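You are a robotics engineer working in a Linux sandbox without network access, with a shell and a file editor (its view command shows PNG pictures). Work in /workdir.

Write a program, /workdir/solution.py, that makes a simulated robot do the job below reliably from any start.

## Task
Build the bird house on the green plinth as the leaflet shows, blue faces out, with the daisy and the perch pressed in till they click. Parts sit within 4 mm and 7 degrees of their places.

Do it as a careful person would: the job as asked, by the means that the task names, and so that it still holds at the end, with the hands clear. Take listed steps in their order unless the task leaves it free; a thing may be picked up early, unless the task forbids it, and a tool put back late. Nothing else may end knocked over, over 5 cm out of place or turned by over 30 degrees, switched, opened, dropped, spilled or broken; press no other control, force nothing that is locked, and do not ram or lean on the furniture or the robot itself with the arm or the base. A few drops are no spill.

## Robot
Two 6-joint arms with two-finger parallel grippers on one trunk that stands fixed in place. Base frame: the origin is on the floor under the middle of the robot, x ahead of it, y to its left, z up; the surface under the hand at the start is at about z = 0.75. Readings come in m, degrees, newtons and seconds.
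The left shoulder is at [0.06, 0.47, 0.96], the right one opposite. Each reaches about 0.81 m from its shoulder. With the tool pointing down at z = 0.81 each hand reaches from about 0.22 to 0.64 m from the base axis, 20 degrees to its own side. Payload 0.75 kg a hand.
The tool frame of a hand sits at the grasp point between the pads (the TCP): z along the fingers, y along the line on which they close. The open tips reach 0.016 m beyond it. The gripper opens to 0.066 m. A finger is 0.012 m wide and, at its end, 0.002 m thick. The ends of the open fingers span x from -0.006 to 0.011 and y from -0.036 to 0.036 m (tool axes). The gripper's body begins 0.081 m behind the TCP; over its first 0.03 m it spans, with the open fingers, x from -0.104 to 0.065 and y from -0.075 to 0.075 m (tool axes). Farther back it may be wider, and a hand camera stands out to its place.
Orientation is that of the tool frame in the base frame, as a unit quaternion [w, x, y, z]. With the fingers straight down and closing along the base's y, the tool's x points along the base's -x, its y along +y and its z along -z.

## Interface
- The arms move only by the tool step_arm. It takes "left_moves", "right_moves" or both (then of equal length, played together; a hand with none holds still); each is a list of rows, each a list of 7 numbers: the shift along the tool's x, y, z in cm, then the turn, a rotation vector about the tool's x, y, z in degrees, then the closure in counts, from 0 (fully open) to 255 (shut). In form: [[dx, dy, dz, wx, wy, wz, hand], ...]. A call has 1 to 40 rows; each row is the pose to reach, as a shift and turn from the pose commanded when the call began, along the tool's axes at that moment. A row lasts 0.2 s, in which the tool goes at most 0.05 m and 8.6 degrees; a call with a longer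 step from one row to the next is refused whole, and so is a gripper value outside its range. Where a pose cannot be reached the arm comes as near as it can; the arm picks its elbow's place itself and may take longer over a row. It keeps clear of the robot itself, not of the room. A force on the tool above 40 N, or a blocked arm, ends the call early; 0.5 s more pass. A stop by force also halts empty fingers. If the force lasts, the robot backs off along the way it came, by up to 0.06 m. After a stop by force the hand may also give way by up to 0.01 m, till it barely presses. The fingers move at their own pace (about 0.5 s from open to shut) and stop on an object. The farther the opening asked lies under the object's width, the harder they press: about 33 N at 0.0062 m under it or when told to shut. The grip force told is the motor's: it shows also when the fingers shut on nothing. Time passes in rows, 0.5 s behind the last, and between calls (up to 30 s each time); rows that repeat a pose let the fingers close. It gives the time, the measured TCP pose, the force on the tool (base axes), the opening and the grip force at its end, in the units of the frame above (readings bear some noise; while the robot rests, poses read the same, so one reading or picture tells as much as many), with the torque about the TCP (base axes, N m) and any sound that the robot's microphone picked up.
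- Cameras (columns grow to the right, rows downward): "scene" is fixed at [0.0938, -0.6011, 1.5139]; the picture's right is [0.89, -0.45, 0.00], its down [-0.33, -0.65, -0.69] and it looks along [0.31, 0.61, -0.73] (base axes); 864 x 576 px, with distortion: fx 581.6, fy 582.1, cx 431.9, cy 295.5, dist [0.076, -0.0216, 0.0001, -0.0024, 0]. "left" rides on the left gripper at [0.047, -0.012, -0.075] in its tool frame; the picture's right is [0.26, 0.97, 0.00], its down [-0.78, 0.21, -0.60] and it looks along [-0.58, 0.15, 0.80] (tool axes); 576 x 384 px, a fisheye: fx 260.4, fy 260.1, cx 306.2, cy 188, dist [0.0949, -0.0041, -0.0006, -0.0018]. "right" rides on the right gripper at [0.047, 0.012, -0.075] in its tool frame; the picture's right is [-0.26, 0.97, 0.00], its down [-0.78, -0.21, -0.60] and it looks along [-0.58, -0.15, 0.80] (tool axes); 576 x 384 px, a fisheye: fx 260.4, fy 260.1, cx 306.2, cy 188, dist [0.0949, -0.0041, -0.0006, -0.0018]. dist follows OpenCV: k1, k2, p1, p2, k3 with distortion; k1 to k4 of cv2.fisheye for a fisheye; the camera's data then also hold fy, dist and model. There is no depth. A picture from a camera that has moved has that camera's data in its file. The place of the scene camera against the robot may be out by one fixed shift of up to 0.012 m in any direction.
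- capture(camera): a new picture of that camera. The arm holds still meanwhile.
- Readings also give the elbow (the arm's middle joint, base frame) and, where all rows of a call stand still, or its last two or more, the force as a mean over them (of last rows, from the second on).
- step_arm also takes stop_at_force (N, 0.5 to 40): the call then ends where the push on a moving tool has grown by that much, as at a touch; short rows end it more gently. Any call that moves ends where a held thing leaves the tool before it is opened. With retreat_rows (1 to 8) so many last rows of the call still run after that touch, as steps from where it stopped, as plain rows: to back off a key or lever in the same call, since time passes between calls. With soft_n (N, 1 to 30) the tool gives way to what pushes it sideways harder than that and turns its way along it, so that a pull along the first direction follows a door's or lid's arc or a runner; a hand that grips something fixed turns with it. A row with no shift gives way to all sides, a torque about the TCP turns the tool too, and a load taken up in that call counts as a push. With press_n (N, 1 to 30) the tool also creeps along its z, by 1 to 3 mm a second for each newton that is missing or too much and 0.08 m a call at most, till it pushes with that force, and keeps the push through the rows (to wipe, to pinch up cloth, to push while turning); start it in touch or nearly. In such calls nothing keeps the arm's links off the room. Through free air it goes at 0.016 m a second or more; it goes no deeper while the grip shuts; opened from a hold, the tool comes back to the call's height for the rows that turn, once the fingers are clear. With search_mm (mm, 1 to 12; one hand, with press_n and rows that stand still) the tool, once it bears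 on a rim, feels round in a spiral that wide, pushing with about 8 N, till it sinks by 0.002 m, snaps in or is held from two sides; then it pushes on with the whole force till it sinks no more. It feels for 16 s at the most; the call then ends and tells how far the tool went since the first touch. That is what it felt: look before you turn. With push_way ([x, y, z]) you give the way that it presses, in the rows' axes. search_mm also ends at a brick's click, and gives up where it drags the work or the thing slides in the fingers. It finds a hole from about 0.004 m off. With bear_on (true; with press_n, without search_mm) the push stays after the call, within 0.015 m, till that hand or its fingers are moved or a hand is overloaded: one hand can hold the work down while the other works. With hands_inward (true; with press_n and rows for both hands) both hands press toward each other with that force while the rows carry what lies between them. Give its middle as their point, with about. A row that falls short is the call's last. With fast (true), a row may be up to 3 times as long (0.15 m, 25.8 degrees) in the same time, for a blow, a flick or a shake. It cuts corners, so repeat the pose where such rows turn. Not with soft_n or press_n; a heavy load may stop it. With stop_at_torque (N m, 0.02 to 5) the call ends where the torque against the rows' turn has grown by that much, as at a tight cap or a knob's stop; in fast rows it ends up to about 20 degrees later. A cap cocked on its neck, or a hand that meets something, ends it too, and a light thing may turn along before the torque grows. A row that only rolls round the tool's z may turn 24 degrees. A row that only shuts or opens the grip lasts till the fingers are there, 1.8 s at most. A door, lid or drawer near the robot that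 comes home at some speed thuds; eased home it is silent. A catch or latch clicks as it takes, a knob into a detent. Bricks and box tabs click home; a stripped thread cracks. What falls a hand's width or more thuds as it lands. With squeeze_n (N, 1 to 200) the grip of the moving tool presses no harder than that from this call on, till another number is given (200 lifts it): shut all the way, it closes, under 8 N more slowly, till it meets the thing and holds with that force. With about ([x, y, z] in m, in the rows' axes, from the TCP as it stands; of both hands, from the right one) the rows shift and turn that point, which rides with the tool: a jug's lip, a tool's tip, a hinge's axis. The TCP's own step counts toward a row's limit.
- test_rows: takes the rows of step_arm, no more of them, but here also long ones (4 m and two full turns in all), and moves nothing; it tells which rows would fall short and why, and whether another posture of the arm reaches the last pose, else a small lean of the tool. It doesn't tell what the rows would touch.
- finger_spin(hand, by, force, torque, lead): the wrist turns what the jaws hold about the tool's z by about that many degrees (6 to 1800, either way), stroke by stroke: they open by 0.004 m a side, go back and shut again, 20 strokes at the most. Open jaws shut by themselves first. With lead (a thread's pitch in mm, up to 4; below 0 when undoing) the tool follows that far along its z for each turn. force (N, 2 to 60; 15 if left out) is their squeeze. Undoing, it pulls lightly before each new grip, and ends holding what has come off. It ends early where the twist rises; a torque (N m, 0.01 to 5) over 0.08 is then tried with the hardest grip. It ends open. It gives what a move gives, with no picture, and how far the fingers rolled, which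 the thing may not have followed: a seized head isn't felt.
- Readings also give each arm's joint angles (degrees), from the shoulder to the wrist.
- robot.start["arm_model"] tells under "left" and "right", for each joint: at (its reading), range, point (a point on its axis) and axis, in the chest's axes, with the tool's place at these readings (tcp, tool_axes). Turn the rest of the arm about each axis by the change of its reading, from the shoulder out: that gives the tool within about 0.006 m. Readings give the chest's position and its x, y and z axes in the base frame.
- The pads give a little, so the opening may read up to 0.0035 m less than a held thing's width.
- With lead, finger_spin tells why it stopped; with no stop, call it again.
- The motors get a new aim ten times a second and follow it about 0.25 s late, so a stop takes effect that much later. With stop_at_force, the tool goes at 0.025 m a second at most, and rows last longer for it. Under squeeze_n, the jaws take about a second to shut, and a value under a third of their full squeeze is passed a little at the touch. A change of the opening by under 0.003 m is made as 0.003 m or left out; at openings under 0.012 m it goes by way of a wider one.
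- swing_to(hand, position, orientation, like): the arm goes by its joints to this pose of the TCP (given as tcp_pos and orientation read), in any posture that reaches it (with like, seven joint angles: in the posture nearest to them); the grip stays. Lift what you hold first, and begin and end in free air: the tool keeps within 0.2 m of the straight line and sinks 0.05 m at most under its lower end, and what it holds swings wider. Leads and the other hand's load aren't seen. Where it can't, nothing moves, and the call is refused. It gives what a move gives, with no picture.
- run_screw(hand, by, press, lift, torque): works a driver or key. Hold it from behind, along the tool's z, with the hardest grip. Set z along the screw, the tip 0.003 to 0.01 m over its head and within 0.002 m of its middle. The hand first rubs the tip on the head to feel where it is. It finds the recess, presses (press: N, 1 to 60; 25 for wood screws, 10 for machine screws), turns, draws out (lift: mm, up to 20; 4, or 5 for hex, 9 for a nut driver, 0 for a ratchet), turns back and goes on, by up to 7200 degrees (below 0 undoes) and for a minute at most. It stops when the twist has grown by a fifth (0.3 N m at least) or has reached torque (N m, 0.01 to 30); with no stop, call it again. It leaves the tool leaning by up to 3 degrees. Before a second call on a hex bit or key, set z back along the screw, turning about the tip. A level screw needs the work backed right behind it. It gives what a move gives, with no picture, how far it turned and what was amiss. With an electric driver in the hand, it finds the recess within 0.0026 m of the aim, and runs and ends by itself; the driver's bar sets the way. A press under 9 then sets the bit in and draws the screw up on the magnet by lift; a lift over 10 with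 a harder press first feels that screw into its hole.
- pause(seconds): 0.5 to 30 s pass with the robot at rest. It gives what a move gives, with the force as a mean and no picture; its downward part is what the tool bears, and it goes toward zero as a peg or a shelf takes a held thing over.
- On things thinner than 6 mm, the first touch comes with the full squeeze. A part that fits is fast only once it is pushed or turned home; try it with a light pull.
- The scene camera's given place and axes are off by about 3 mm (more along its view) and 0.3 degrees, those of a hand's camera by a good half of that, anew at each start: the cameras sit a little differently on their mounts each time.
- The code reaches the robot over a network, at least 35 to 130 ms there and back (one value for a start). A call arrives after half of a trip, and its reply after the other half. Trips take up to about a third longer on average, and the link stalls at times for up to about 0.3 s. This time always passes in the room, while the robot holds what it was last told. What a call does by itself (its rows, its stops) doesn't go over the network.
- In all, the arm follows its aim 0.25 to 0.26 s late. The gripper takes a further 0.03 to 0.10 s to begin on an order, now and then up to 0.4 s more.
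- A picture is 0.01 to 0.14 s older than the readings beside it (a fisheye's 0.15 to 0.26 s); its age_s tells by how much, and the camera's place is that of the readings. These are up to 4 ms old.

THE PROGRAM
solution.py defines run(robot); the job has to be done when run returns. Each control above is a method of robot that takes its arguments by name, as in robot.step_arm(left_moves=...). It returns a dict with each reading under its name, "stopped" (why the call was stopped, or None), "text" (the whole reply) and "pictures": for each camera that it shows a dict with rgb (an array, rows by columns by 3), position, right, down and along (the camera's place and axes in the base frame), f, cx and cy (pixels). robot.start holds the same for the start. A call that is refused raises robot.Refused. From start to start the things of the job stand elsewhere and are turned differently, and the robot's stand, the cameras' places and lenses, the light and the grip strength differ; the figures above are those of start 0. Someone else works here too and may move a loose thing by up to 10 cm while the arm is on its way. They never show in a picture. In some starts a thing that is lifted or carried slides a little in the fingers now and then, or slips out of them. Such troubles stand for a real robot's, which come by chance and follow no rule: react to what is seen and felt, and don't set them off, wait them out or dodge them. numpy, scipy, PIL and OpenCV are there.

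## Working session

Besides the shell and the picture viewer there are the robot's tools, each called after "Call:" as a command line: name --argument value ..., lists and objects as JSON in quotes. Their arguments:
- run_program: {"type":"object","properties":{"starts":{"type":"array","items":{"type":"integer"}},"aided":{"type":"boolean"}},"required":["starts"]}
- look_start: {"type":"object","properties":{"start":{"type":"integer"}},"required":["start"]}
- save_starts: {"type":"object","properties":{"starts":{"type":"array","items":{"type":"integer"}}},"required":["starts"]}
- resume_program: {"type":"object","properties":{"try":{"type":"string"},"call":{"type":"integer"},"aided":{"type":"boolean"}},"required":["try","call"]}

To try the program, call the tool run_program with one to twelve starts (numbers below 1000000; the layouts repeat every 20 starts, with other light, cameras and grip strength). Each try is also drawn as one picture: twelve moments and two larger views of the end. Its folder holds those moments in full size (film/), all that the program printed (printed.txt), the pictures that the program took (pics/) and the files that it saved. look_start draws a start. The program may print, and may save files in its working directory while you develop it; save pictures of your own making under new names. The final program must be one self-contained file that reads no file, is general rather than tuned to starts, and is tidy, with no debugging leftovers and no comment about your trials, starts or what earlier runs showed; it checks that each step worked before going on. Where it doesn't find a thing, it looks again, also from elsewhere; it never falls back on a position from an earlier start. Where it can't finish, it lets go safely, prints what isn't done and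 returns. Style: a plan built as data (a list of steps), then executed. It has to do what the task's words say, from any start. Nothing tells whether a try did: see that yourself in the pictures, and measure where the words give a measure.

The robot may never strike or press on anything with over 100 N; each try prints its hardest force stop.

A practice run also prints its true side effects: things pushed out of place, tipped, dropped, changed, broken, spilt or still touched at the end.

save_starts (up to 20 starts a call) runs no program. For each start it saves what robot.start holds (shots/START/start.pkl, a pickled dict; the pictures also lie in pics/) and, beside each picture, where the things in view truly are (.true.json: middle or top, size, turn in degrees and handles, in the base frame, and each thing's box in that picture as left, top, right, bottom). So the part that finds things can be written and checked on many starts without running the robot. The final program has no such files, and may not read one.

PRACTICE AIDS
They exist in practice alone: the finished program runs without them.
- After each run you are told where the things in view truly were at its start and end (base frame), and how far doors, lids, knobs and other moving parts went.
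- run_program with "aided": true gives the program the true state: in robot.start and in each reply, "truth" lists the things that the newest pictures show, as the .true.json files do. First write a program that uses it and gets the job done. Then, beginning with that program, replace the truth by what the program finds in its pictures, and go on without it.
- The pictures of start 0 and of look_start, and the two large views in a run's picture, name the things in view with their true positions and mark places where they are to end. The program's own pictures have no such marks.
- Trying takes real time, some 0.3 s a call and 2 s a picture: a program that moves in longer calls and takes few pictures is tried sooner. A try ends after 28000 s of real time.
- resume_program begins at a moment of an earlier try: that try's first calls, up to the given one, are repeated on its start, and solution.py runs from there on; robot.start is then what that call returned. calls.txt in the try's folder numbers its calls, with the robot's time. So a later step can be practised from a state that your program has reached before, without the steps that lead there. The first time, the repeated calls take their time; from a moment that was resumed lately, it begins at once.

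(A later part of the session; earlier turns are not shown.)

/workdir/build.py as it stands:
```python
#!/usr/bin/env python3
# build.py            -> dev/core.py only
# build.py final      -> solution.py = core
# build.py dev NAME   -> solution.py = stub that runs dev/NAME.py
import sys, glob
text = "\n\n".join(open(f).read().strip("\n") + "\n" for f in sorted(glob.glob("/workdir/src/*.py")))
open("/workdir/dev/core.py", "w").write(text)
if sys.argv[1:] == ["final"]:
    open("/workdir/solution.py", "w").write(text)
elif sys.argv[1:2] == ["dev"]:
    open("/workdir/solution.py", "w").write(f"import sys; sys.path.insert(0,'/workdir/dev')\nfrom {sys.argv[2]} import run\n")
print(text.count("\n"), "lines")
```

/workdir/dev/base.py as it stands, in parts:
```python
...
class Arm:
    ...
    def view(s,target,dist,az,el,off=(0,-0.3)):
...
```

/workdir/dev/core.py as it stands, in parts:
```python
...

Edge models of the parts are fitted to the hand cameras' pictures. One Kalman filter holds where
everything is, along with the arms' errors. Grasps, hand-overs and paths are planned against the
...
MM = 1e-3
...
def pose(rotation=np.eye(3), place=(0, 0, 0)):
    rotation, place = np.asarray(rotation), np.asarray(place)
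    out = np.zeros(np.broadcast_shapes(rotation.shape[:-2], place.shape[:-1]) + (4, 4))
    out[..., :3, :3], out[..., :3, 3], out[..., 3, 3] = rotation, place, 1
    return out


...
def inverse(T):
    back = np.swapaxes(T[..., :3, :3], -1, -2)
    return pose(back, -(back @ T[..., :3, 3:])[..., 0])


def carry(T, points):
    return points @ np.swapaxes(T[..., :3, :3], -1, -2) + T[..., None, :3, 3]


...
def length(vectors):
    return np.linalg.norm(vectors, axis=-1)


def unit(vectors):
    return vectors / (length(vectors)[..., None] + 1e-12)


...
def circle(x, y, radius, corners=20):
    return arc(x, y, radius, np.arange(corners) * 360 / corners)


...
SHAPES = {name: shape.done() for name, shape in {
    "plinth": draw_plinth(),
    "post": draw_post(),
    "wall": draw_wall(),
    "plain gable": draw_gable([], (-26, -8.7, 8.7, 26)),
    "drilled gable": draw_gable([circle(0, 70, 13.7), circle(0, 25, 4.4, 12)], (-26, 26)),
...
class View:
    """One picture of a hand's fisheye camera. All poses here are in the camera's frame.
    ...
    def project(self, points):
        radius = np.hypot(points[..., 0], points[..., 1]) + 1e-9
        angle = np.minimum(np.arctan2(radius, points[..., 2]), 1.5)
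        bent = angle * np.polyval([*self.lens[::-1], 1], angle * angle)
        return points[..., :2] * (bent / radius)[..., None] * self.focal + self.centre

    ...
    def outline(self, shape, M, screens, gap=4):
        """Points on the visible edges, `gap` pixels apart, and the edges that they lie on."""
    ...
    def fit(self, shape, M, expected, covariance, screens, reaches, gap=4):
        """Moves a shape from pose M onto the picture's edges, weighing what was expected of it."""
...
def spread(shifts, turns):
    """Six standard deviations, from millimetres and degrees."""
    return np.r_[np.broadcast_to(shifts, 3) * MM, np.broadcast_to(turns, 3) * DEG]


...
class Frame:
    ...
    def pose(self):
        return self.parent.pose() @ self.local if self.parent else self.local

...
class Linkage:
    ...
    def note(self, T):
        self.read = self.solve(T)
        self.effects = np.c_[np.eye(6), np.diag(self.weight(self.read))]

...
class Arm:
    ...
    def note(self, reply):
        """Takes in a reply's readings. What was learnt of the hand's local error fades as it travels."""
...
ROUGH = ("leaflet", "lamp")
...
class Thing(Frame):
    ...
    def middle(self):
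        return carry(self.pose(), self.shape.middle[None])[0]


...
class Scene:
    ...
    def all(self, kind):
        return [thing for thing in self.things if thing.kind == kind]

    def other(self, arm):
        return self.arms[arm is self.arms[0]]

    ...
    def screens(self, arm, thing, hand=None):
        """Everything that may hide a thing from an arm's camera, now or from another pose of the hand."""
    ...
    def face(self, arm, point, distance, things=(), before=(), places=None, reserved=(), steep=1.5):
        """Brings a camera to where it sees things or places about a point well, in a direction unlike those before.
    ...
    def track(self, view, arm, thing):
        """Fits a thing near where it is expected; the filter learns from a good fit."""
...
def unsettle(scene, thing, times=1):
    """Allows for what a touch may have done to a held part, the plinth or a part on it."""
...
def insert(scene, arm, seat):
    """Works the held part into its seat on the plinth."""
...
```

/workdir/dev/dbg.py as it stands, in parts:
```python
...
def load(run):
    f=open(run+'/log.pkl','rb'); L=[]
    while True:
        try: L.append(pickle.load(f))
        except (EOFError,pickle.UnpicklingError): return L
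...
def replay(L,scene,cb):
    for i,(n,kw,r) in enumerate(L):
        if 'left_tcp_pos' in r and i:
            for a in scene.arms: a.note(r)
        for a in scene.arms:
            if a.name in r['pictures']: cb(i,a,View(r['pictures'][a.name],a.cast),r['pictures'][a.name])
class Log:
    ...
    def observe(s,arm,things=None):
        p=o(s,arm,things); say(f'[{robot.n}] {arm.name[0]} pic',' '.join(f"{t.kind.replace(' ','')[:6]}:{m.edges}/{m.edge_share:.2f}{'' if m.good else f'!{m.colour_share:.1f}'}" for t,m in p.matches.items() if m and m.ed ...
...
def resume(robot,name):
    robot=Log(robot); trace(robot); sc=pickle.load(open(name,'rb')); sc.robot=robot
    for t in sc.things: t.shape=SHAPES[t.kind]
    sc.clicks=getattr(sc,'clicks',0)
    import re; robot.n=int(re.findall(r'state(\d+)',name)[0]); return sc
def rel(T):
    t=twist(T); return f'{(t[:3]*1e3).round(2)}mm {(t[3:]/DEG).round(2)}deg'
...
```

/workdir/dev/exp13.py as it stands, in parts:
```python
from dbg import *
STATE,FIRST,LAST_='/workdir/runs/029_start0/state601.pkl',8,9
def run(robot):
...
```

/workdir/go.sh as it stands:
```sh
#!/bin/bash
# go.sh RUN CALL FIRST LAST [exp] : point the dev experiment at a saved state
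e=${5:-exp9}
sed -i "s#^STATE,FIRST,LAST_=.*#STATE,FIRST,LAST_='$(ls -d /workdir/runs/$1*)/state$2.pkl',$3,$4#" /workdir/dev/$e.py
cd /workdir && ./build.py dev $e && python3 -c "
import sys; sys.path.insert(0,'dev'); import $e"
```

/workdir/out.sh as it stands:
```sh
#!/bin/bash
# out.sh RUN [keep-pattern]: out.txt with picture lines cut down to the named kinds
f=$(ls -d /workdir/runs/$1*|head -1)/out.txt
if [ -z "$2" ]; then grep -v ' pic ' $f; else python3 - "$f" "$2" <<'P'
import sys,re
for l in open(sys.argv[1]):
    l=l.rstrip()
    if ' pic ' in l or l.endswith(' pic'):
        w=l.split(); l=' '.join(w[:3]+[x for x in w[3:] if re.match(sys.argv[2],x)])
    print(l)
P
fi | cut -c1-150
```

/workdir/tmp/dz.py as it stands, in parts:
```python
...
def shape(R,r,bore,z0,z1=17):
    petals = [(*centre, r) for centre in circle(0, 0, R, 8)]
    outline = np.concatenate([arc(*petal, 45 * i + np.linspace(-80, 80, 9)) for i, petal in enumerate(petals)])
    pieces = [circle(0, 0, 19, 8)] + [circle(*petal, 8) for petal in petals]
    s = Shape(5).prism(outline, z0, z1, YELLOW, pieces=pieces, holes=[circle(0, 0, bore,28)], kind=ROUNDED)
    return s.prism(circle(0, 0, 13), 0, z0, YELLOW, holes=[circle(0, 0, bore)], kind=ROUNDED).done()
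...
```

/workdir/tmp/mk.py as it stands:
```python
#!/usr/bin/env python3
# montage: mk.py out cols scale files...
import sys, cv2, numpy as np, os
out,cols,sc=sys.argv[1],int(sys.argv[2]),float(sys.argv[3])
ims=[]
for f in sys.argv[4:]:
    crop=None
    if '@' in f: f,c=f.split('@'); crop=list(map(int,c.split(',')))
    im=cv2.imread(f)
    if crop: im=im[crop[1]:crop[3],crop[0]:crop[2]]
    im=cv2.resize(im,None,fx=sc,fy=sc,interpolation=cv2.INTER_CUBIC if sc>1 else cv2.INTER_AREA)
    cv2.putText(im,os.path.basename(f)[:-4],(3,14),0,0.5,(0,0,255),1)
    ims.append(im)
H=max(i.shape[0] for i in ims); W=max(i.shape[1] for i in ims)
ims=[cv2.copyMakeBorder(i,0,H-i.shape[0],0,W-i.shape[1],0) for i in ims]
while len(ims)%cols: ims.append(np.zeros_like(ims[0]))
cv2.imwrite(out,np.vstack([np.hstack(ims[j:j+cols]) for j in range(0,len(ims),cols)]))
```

Call:
resume_program --try "029_start0" --call 601 --aided true

```text
start 0: the program crashed; ended at 1180 s after 50 calls; force stops 0; side effects: house front is still touched; house perch is still touched; picture: runs/033_start0/film.png
truly, at the start (base frame, m): bird house plinth middle [0.429, 0.044, 0.763], turned -77.0 degrees; grooved post middle [0.388, 0.292, 0.82], turned -84.0 degrees; grooved post middle [0.467, 0.3, 0.82], turned 6.0 degrees; grooved post middle [0.394, 0.227, 0.82], turned -84.0 degrees; grooved post middle [0.474, 0.236, 0.82], turned -174.0 degrees; side wall middle [0.343, 0.408, 0.81], turned -84.0 degrees; side wall middle [0.391, 0.413, 0.81], turned -84.0 degrees; drilled gable middle [0.442, 0.418, 0.841], turned -84.0 degrees; plain gable middle [0.487, 0.423, 0.841], turned -84.0 degrees; picket fence middle [0.438, -0.333, 0.792], turned -90.0 degrees; picket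 fence middle [0.491, -0.333, 0.792], turned -90.0 degrees; pitched roof middle [0.452, -0.173, 0.809], turned -90.0 degrees; daisy ring middle [0.364, -0.285, 0.767], turned -90.0 degrees; perch peg middle [0.351, -0.373, 0.767], turned 79.0 degrees; parts board middle [0.432, -0.233, 0.761], turned -90.0 degrees; leaflet middle [0.65, -0.19, 0.883], turned -90.0 degrees
truly, at the end (base frame, m): bird house plinth middle [0.428, 0.048, 0.763], turned -75.0 degrees; grooved post middle [0.503, 0.017, 0.813], turned 105.0 degrees; grooved post middle [0.381, 0.088, 0.814], turned -75.0 degrees; grooved post middle [0.478, 0.113, 0.813], turned -165.0 degrees; grooved post middle [0.406, -0.009, 0.814], turned 14.0 degrees; side wall middle [0.429, 0.101, 0.823], turned -166.0 degrees; side wall middle [0.454, 0.003, 0.823], turned 15.0 degrees; drilled gable middle [0.393, 0.04, 0.854], turned -75.0 degrees; plain gable middle [0.49, 0.064, 0.854], turned 105.0 degrees; picket fence middle [0.437, -0.333, 0.792], turned -90.0 degrees; picket fence middle [0.49, -0.333, 0.792], turned -90.0 degrees; pitched roof middle [0.452, -0.173, 0.809], turned -90.0 degrees; daisy ring middle [0.364, -0.285, 0.767], turned -90.0 degrees; perch peg middle [0.368, 0.034, 0.802], turned -168.0 degrees; parts board middle [0.432, -0.233, 0.761], turned -90.0 degrees; parts board middle [0.423, 0.336, 0.765], turned -84.0 degrees
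Traceback (most recent call last):
  File "/workdir/dev/exp13.py", line 11, in run
    (press_in if part.kind in('perch','daisy') else insert)(sc,arm,seat); save(sc,f'state{robot.n}.pkl')
    ~~~~~~~~~~~~~~~~~~~~~~~~~~~~~~~~~~~~~~~~~~~~~~~~~~~~~~~^^^^^^^^^^^^^
  File "/workdir/dev/core.py", line 1884, in press_in
    if entry.offset() < 1.5 * MM and (clicked := push_till_click(scene, entry, holder)):
                                                 ~~~~~~~~~~~~~~~^^^^^^^^^^^^^^^^^^^^^^
  File "/workdir/dev/core.py", line 1856, in push_till_click
    load_with(force)
    ~~~~~~~~~^^^^^^^
  File "/workdir/dev/core.py", line 1852, in load_with
    arm.press([entry.part.pose() @ shift(-MM * Z)] * 2, force * way, np.zeros(3))
    ~~~~~~~~~^^^^^^^^^^^^^^^^^^^^^^^^^^^^^^^^^^^^^^^^^^^^^^^^^^^^^^^^^^^^^^^^^^^^
  File "/workdir/dev/dbg.py", line 108, in press
    pr(s,poses,force,point)
    ~~^^^^^^^^^^^^^^^^^^^^^
  File "/workdir/dev/core.py", line 908, in press
    self.follow(joints, np.array(pushes), relax=False)
    ~~~~~~~~~~~^^^^^^^^^^^^^^^^^^^^^^^^^^^^^^^^^^^^^^^
  File "/workdir/dev/core.py", line 886, in follow
    self.send([*aims, aims[-1], aims[-1], *([self.holding(wanted[-1])] if relax else [])])
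    ~~~~~~~~~^^^^^^^^^^^^^^^^^^^^^^^^^^^^^^^^^^^^^^^^^^^^^^^^^^^^^^^^^^^^^^^^^^^^^^^^^^^^^
  File "/workdir/dev/core.py", line 861, in send
    raise Trouble(f"the {self.name} arm was held up: {self.reply['stopped'] or 'out of reach'}")
core.Trouble: the left arm was held up: out of reach
```

```bash
cd /workdir && ./out.sh 033 | cut -c1-200
```

```text
[608]   seen  slip [0.5 0.3 0.6][-0.7  3.  -1. ] plinth [ 0.2  0.  -0.1]
[613]   seen  slip [-0.2  0.2  0.1][-0.3 -0.6 -0.3] plinth [ 0.3 -0.   0.1]
[630]   seen  slip [-0.2 -0.4 -1. ][ 0.6 -2.1  0.8] plinth [-0.3 -0.  -0. ]
[632]   hover [1 1] [-1.5 -1.4 3.6][-8.9 9.3 -0.1]
[641]   enter  [0.7 -0.6 1.1][-0.1 0.1 -0.6]
[645]   seen [-0.2 -1.3 1.7][-0.  0.1 -0.7] slip [ 0.1 -0.2 -0.3][ 0.1 -0.2  0.1] plinth [ 0.1  0.2 -0. ]
[647]    F 3 [-0.2 -0.9 1.1][0.  0.3 -0.9] [ 8. -0.  5.] [  3. -23.  -7.] [ -71.4 -897.6 -385.6]
[649]    F 6 [-0.5 -0.7 -0.4][0.1 0.7 -1.2] [8. 0. 8.] [ -0. -23.  -2.] [ -71.3 -897.5 -385. ]
```

```bash
cd /workdir && cat > tmp/last.py <<'E'
import sys,glob; sys.path.insert(0,'dev')
from dbg import *
L=load(glob.glob(f'runs/{sys.argv[1]}*')[0])
for n,kw,r in L[-int(sys.argv[2]) if len(sys.argv)>2 else -1:]:
    print(n,{k:(np.round(v[-1],2).tolist(),len(v)) if isinstance(v,list) and isinstance(v[0],list) else v for k,v in kw.items()})
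    print('\n'.join(l for l in r['text'].split('\n') if not any(l.startswith(w) for w in('left_o','right_o','chest','left_el','right_el','clock','left_ft_t','right_ft_t','left_mean','right_mean','left_grip','right_grip','left joints','right joints','truth'))))
E
python3 tmp/last.py 033; python3 tmp/mk.py tmp/v.png 2 1 $(ls runs/033_start0/pics/*.png | tail -2) runs/033_start0/film/11*
```

```text
step_arm {'left_moves': ([-1.23, 0.44, 0.61, -0.6, -0.25, -0.46, 255.0], 4)}
left_tcp_pos: [0.3758, 0.0485, 0.8101]
left_ft_force: [-9.1, 4.0, -0.8]
left_width: 0.0095
left_joint angles: [63.0, 43.3, 0.0, 76.5, -30.9, 61.1, 92.2]
left hand out of reach, approached as far as the arm can: row 1 (row 1: the arm would meet the other arm; short by 0.013 m and 1.0 degrees)
right_tcp_pos: [0.3989, 0.0182, 0.8944]
right_ft_force: [7.0, 4.1, 24.2]
right_width: 0.0047
right_joint angles: [43.5, 38.9, 0.0, 74.7, 50.1, 52.0, -91.2]
```

View /workdir/tmp/v.png

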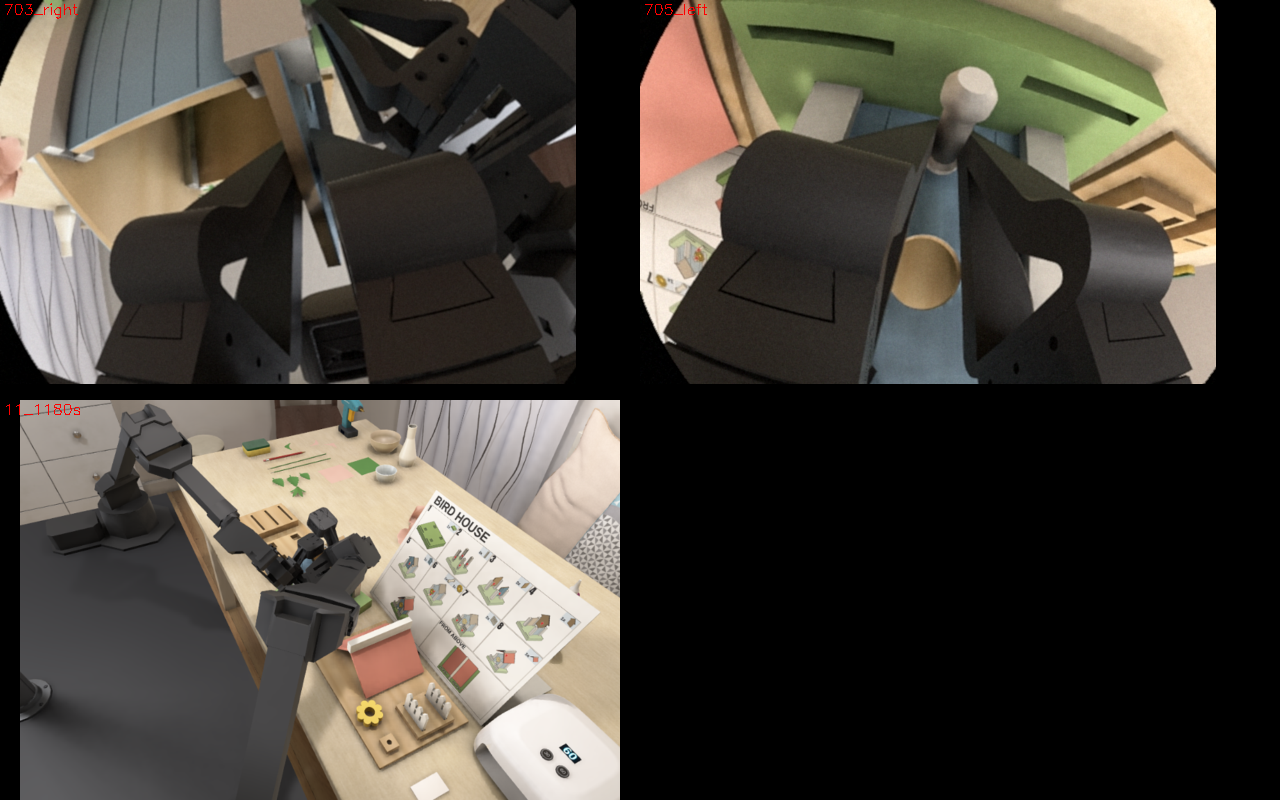

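```bash
cd /workdir
cat > tmp/pv.py <<'E'
import sys,glob; sys.path.insert(0,'dev')
from dbg import *
import core
L=load('runs/033_start0')
sc=pickle.load(open('runs/029_start0/state601.pkl','rb'))
for t in sc.things: t.shape=SHAPES[t.kind]
perch=sc.all('perch')[0]; tiles=[]; data=[]
def cb(i,a,view,pic):
    for t in sc.things:
        if t.known and t.kind not in ROUGH:
            if t is perch or t.kind in('plinth',): unsettle(sc,t)
            m=sc.track(view,a,t)
            if t is perch and m and m.good:
                M=m.pose; Pn,_=view.outline(t.shape,M,sc.screens(a,t),gap=2); U=view.project(carry(M,Pn)); c=view.project(carry(M,t.shape.middle[None]))[0]
                r=int(max(30,abs(U-c).max()+8)); s=400/(2*r); A=np.array([[s,0,200-s*c[0]],[0,s,200-s*c[1]]])
                im=cv2.warpAffine(np.uint8(view.rgb[...,::-1]),A,(400,400),flags=cv2.INTER_CUBIC)
                for u in U*s+A[:,2]: cv2.circle(im,tuple(np.int32(u*8).tolist()),6,(0,0,255),-1,cv2.LINE_AA,3)
                tiles.append(im); print(i,a.name,m.edges,round(m.edge_share,2),rel(perch.local))
replay(L[1:],sc,cb) if 0 else None
for i,(n,kw,r) in enumerate(L):
    if not i: continue
    if 'left_tcp_pos' in r:
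        for a in sc.arms: a.note(r)
    for a in sc.arms:
        if a.name in r['pictures'] and n=='capture': cb(i,a,View(r['pictures'][a.name],a.cast),None)
tiles=tiles[:6]+[tiles[0]*0]*(6-len(tiles))
cv2.imwrite('tmp/v.png',np.vstack([np.hstack(tiles[:3]),np.hstack(tiles[3:6])]))
E
python3 tmp/pv.py
```

```text
5 right 24 0.78 [-11.52  -0.48  20.51]mm [90.39 90.98 53.39]deg
7 left 109 0.86 [-12.01  -0.39  20.98]mm [90.48 91.12 53.27]deg
10 right 39 0.88 [-11.45  -0.37  21.34]mm [90.52 91.12 53.19]deg
12 left 106 0.93 [-11.09   0.41  22.67]mm [92.25 92.13 50.67]deg
16 right 15 0.89 [-10.93   0.44  21.67]mm [92.03 91.9  50.86]deg
21 right 20 0.84 [-10.52   0.35  21.52]mm [91.76 91.66 51.21]deg
27 right 20 0.86 [-10.9    0.32  21.5 ]mm [91.38 91.32 51.61]deg
29 left 106 0.94 [-11.1    0.41  22.63]mm [92.25 92.13 50.67]deg
44 left 106 0.91 [-11.25   0.37  22.66]mm [91.97 91.89 51.  ]deg
```

View /workdir/tmp/v.png

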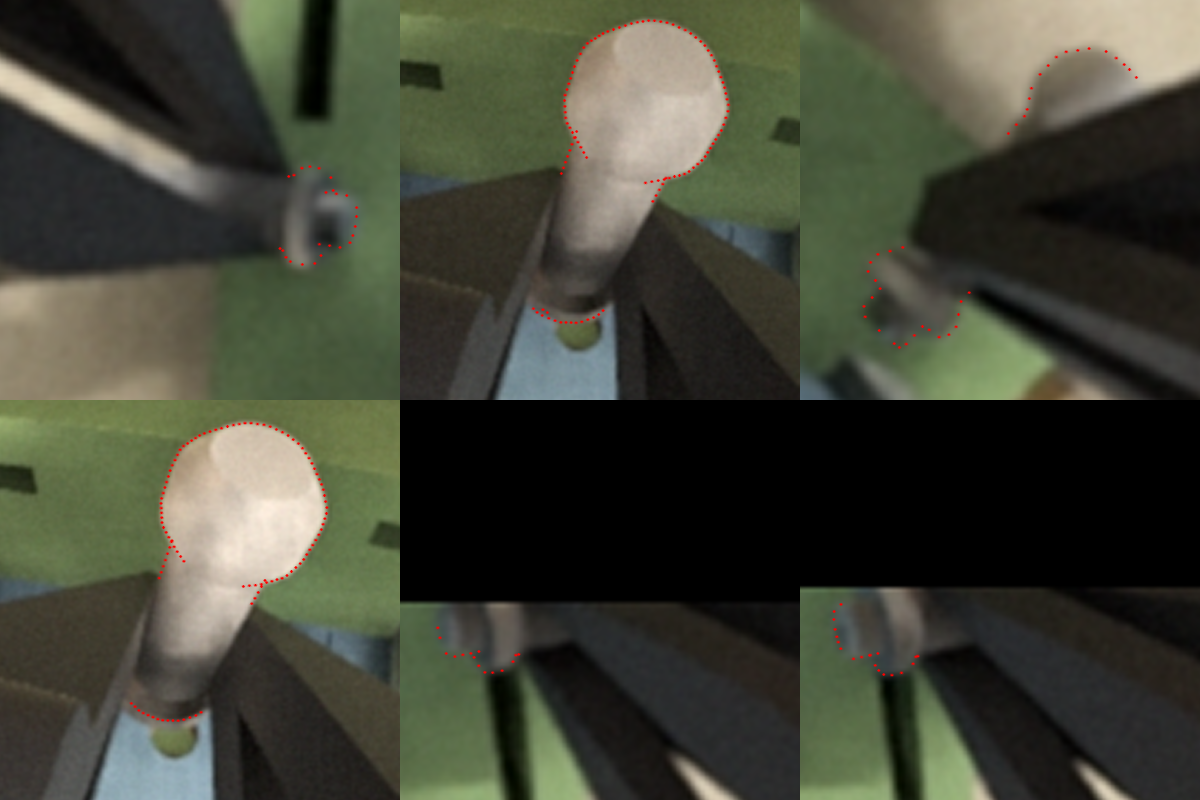

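```bash
cd /workdir && cat > tmp/pv.py <<'E'
import sys,glob; sys.path.insert(0,'dev')
from dbg import *
import core
def views(run,state,kind):
    L=load(run); sc=pickle.load(open(state,'rb'))
    for t in sc.things: t.shape=SHAPES[t.kind]
    return L,sc
print(open('runs/029_start0/out.txt').read()[:1800]); print(sorted(glob.glob('runs/029_start0/pics/*.png'))[:14])
E
python3 tmp/pv.py | cut -c1-420; grep -n "def fit" -A42 src/30_vision.py; grep -n "def outline" -A26 src/30_vision.py
```

```text
=== perch way 8.0 right 90deg@[ 0.  5. 43.] None
[569] r pic roof:42/0.99 rightb:189/0.83 daisy:168/0.24!0.7 perch:68/0.81
[573] r pic roof:26/1.00 rightb:178/0.75 daisy:168/0.18!0.7 perch:76/0.89
[581] r pic roof:30/0.97 rightb:196/0.77 daisy:174/0.24!0.7 perch:68/0.83
in hand vs plan [0.78 0.05 0.6 ]mm [ 1.18 -0.73 -0.17]deg 0.0141
hand over 60deg@[-0. -5. 19.]
[587] l pic perch:43/0.89
[590] l pic perch:51/0.86
[600] l pic perch:45/0.89
in hand vs plan [-0.19  0.6  -1.86]mm [-0.27  0.52  0.02]deg 0.0095
[601] cost 1.5
[array([1, 1, 0]), array([-1,  1,  0])]
[606] r pic plinth:122/0.94 leftbo:94/0.92 post:29/0.70 post:40/0.98 post:39/0.89 post:24/0.86 wall:54/0.73 wall:88/0.91 drille:115/0.79 plaing:36/0.82 rightb:26/0.85
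[608] l pic plinth:382/0.93 roof:52/0.78 leftbo:124/0.83 rightb:42/0.67 perch:45/0.88
[608]   seen [-2.7 -3.5 21.2][-9.5 9.5 -0.8] slip [-0.  -0.1 -0.1][ 0.  -0.3  0. ] plinth [0.2 0.  0.1]
[610] r pic plinth:129/0.90 leftbo:94/0.92 post:29/0.77 post:40/0.96 post:46/0.81 post:23/0.86 wall:52/0.72!0.3 wall:86/0.94 drille:115/0.77 plaing:36/0.85 rightb:25/0.81
[612] l pic plinth:403/0.93 roof:52/0.78 leftbo:123/0.87 rightb:42/0.64 perch:45/0.89
foot [78.   20.26 26.  ]mm [  75.85 -139.19  -27.57]deg [40.22 50.05 68.03 27.9  45.92 42.11]
[616] r pic plinth:91/0.91 roof:39/1.00 post:75/0.83 post:33/0.96 wall:376/0.95 plaing:30/0.66 rightb:84/0.88
[618] l pic plinth:396/0.94 roof:48/0.72 leftbo:123/0.79 post:17/0.81 rightb:42/0.65 perch:46/0.89
[618]   seen [-3. -4.2 21. ][-10.3  9.6 -0.7] slip [-0.1 -0.  -0.1][ 0.1 -0.7  0.1] plinth [ 0.1 -0.1  0. ]
down [-0.28  0.01 -1.23]mm [ 2.7  -2.61 -6.14]deg [4.1, 7.7, 26.5]
[626] r pic plinth:57/0.95 roof:34/1.00 post:44/0.83 post:25/0.93 wall:296/0.95 rightb:82/0.62
[628] l pic plinth:403/0.96 roof:43/0.72 leftb
['runs/029_start0/pics/620_right.png', 'runs/029_start0/pics/625_right.png', 'runs/029_start0/pics/629_right.png', 'runs/029_start0/pics/637_right.png', 'runs/029_start0/pics/643_left.png', 'runs/029_start0/pics/646_left.png', 'runs/029_start0/pics/657_left.png', 'runs/029_start0/pics/663_right.png', 'runs/029_start0/pics/665_left.png', 'runs/029_start0/pics/667_right.png', 'runs/029_start0/pics/669_left.png', 'runs/
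127:    def fit(self, shape, M, expected, covariance, screens, reaches, gap=4):
128-        """Moves a shape from pose M onto the picture's edges, weighing what was expected of it."""
129-        prior = np.linalg.inv(covariance)
130-        for reach in reaches:
131-            points, edges = self.outline(shape, M, screens, gap)
132-            if len(points) < 8:
133-                return Match(M, 0 * prior, np.zeros(6), len(points), 0, 0, 0)
134-            pixels = self.project(carry(M, points))
135-            moves = np.stack([self.project(carry(M, points + 1e-5 * e)) - pixels for e in (X, Y, Z)], -1) / 1e-5
136-            along = unit((moves @ (shape.end - shape.start)[edges, :, None])[..., 0])
137-            normals = along[:, ::-1] * [1, -1]
138-            across = (normals[:, None] @ moves)[:, 0]
139-            rows = np.c_[across, np.cross(points, across) * [1, 1, not shape.round]]
140-            offset, weight = self.offsets(pixels, normals, shape.kind[edges] == STRIPE, reach)
141-            shared = 0.15 ** 2 + (0.08 * MM * length(across)) ** 2
142-            weight = weight / (0.35 ** 2 + np.bincount(edges)[edges] * shared)
143-            astray, step = twist(inverse(expected) @ M), np.zeros(6)
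144-            for tolerance in reach * np.array([0.8, 0.4, 0.25, 0.25]):
145-                trust = weight / (1 + ((offset - rows @ step) / tolerance) ** 2) ** 2
146-                information, gradient = rows.T @ (rows * trust[:, None]), rows.T @ (trust * offset)
147-                step = np.linalg.solve(information + prior, gradient - prior @ astray)
148-            M = M @ motion(step)
149-        hits = (weight > 0) * np.exp(-((offset - rows @ step) / 1.1) ** 4)
150-        share = np.average(hits, weights=np.bincount(edges)[edges] ** -0.5)
151-        cells, colours = self.patches(shape, M, screens)
152-        colour = self.paints[(colours, *cells)].mean() if len(colours) >= 3 else 0.5
153-        astray = twist(inverse(expected) @ M)
154-        score = (share + 0.6 * colour - 0.75) * np.sqrt(len(hits)) - 0.03 * astray @ prior @ astray
155-        return Match(M, information, gradient - information @ step, len(hits), share, colour, score)
156-
157-    def depth_map(self, screens):
158-        """The distance to the nearest screen, for every fourth pixel."""
159-        grid = np.stack(np.meshgrid(*(np.arange(2, n, 4.0) for n in self.size)), -1)
160-        rays = self.rays(grid).reshape(-1, 3)
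161-        depth = np.where(self.shows(grid).ravel(), np.inf, 0)
162-        for shape, M, grown in screens:
163-            local, middle = inverse(M), carry(M, shape.middle[None])[0]
164-            near = length(rays * np.maximum(rays @ middle, 0)[:, None] - middle) < shape.radius + grown
165-            met = shape.depth(local[:3, 3], rays[near] @ local[:3, :3].T, grown)
166-            depth[near] = np.minimum(depth[near], met)
167-        return depth.reshape(grid.shape[:2])
168-
169-    def edge_maps(self):
87:    def outline(self, shape, M, screens, gap=4):
88-        """Points on the visible edges, `gap` pixels apart, and the edges that they lie on."""
89-        toward = unit(inverse(M)[:3, 3] - (shape.start + shape.end) / 2)
90-        facing_1, facing_2 = (shape.normal_1 * toward).sum(1), (shape.normal_2 * toward).sum(1)
91-        rim = (facing_1 > 0) != (facing_2 > 0)
92-        crease = (np.minimum(facing_1, facing_2) > 0.12) & (shape.kind != ROUNDED)
93-        span = length(self.project(carry(M, shape.start)) - self.project(carry(M, shape.end))).clip(0, 600)
94-        counts = np.diff(np.floor(np.cumsum(span * (rim | crease)) / gap), prepend=0).astype(int)
95-        edges = np.repeat(np.arange(len(counts)), counts)
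96-        part = (np.arange(len(edges)) - (np.cumsum(counts) - counts)[edges] + 0.5) / counts[edges]
97-        points = shape.start[edges] + (shape.end - shape.start)[edges] * part[:, None]
98-        seen = self.visible(carry(M, points), screens + [(shape, M, -0.3 * MM)])
99-        return points[seen], edges[seen]
100-
101-    def patches(self, shape, M, screens):
102-        """The visible spots' pixels and paints."""
103-        front = (unit(inverse(M)[:3, 3] - shape.spots) * shape.spot_normals).sum(1) > 0.2
104-        points = carry(M, shape.spots[front])
105-        seen = self.visible(points, screens + [(shape, M, -0.3 * MM)])
106-        return self.cells(self.project(points[seen])), shape.colours[front][seen]
107-
108-    def offsets(self, pixels, normals, stripe, reach):
109-        """How far along its normal each point lies from the likeliest edge, and that edge's weight."""
110-        steps = np.arange(-np.ceil(reach) - 2, np.ceil(reach) + 2.1, 0.5)
111-        profile = 0
112-        for side in (-1.3, 0, 1.3):
113-            grid = (pixels + side * normals[:, ::-1] * [1, -1])[:, None] + steps[:, None] * normals[:, None]
```

```bash
cd /workdir && cat > dev/exp14.py <<'E'
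from dbg import *
STATE,FIRST,LAST_='/workdir/runs/029_start0/state601.pkl',8,9
def run(robot):
    sc=resume(robot,STATE); robot=sc.robot
    arm=[a for a in sc.arms if a.load][0]; o=sc.other(arm); part=arm.load; before=[]; out=[]
    for i in range(9):
        pl=carry(part.pose(),part.shape.spots[::3])
        before.append(sc.face(o,part.middle(),.075,[part],before,pl,steep=0))
        for e in (o,arm)[:1+(i==8)]:
            p=sc.observe(e); out.append((p.view,inverse(e.camera.pose())@arm.hand.pose(),sc.screens(e,part),e.name))
    pickle.dump((out,part.local),open('views.pkl','wb'))
E
./go.sh 029 601 8 9 exp14
```

```text
1889 lines
```

Call:
resume_program --try "029_start0" --call 601 --aided true

```text
start 0: the program ran to its end; ended at 1157 s after 32 calls; force stops 0; side effects: house perch is still touched; picture: runs/034_start0/film.png
truly, at the start (base frame, m): bird house plinth middle [0.429, 0.044, 0.763], turned -77.0 degrees; grooved post middle [0.388, 0.292, 0.82], turned -84.0 degrees; grooved post middle [0.467, 0.3, 0.82], turned 6.0 degrees; grooved post middle [0.394, 0.227, 0.82], turned -84.0 degrees; grooved post middle [0.474, 0.236, 0.82], turned -174.0 degrees; side wall middle [0.343, 0.408, 0.81], turned -84.0 degrees; side wall middle [0.391, 0.413, 0.81], turned -84.0 degrees; drilled gable middle [0.442, 0.418, 0.841], turned -84.0 degrees; plain gable middle [0.487, 0.423, 0.841], turned -84.0 degrees; picket fence middle [0.438, -0.333, 0.792], turned -90.0 degrees; picket fence middle [0.491, -0.333, 0.792], turned -90.0 degrees; pitched roof middle [0.452, -0.173, 0.809], turned -90.0 degrees; daisy ring middle [0.364, -0.285, 0.767], turned -90.0 degrees; perch peg middle [0.351, -0.373, 0.767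], turned 79.0 degrees; parts board middle [0.432, -0.233, 0.761], turned -90.0 degrees; leaflet middle [0.65, -0.19, 0.883], turned -90.0 degrees
truly, at the end (base frame, m): bird house plinth middle [0.428, 0.048, 0.763], turned -75.0 degrees; grooved post middle [0.503, 0.017, 0.813], turned 105.0 degrees; grooved post middle [0.478, 0.113, 0.813], turned -165.0 degrees; side wall middle [0.428, 0.101, 0.823], turned -166.0 degrees; side wall middle [0.454, 0.003, 0.823], turned 15.0 degrees; plain gable middle [0.49, 0.064, 0.854], turned 105.0 degrees; picket fence middle [0.437, -0.333, 0.792], turned -90.0 degrees; picket fence middle [0.49, -0.333, 0.792], turned -90.0 degrees; pitched roof middle [0.452, -0.173, 0.809], turned -90.0 degrees; daisy ring middle [0.364, -0.285, 0.767], turned -90.0 degrees; perch peg middle [0.314, 0.073, 1.087], turned -95.0 degrees; parts board middle [0.423, 0.336, 0.765], turned -84.0 degrees
```

```bash
cd /workdir && cat > tmp/pv.py <<'E'
import sys,glob; sys.path.insert(0,'dev')
from dbg import *
out,local=pickle.load(open('runs/034_start0/views.pkl','rb')); sh=SHAPES['perch']; tiles=[]
prof=np.array([(0, 0), (4, 0), (4, 5), (7.5, 5), (7.5, 8), (5.6, 9.5), (5.6, 36), (8, 40), (8, 45), (5, 49), (0, 49)])
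for view,H,screens,name in out:
    M=H@local; m=view.fit(sh,M,M,np.diag(spread(.5,.5)**2),screens,(3,2),2); M=m.pose
    c=inverse(M)[:3,3]-[0,0,.0245]; side=unit(np.cross(c,Z)); ang=np.degrees(np.arccos(unit(c)[2])); print(name,round(length(c)*1e3),round(ang),m.edges,round(m.edge_share,2),rel(inverse(H@local)@M))
    zz,rr=np.meshgrid(np.arange(-5,55,.1),np.arange(-11,11,.1)); Pn=(zz[...,None]*Z+rr[...,None]*side)*MM
    U=view.project(carry(M,Pn.reshape(-1,3))).reshape(*zz.shape,2).astype(np.float32)
    im=cv2.remap(np.uint8(view.rgb[...,::-1]),U[...,0],U[...,1],cv2.INTER_CUBIC)
    for s in(1,-1): cv2.polylines(im,[np.int32(np.c_[(prof[:,1]+5)*10,(s*prof[:,0]+11)*10])],False,(0,0,255),1)
    cv2.putText(im,f'{ang:.0f}',(2,15),0,.5,(0,255,255)); tiles.append(im)
cv2.imwrite('tmp/v.png',np.vstack([np.hstack(tiles[i:i+2]) for i in range(0,10,2)]))
E
python3 tmp/pv.py
```

```text
right 140 98 99 0.93 [ 0.04  0.04 -0.11]mm [-0.09  0.   -0.  ]deg
right 149 87 94 0.92 [ 0.18  0.24 -0.14]mm [-0.03 -0.25  0.  ]deg
right 140 62 92 0.79 [ 0.08  0.18 -0.08]mm [-0.11 -0.05  0.  ]deg
right 139 74 95 0.87 [ 0.03  0.14 -0.1 ]mm [-0.05  0.13 -0.  ]deg
right 146 104 98 0.89 [ 0.11  0.2  -0.28]mm [-0.01  0.22  0.  ]deg
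right 141 98 102 0.94 [ 0.07  0.05 -0.1 ]mm [-0.05 -0.11 -0.  ]deg
right 147 115 91 0.85 [-0.07  0.11 -0.04]mm [0.08 0.21 0.  ]deg
right 151 109 88 0.78 [ 0.1   0.05 -0.04]mm [0.03 0.14 0.  ]deg
right 136 60 98 0.83 [-0.36  0.3   0.04]mm [-0.12  0.32 -0.  ]deg
left 90 38 111 0.76 [ 0.12 -0.66  0.03]mm [-0.83 -0.15 -0.  ]deg
```

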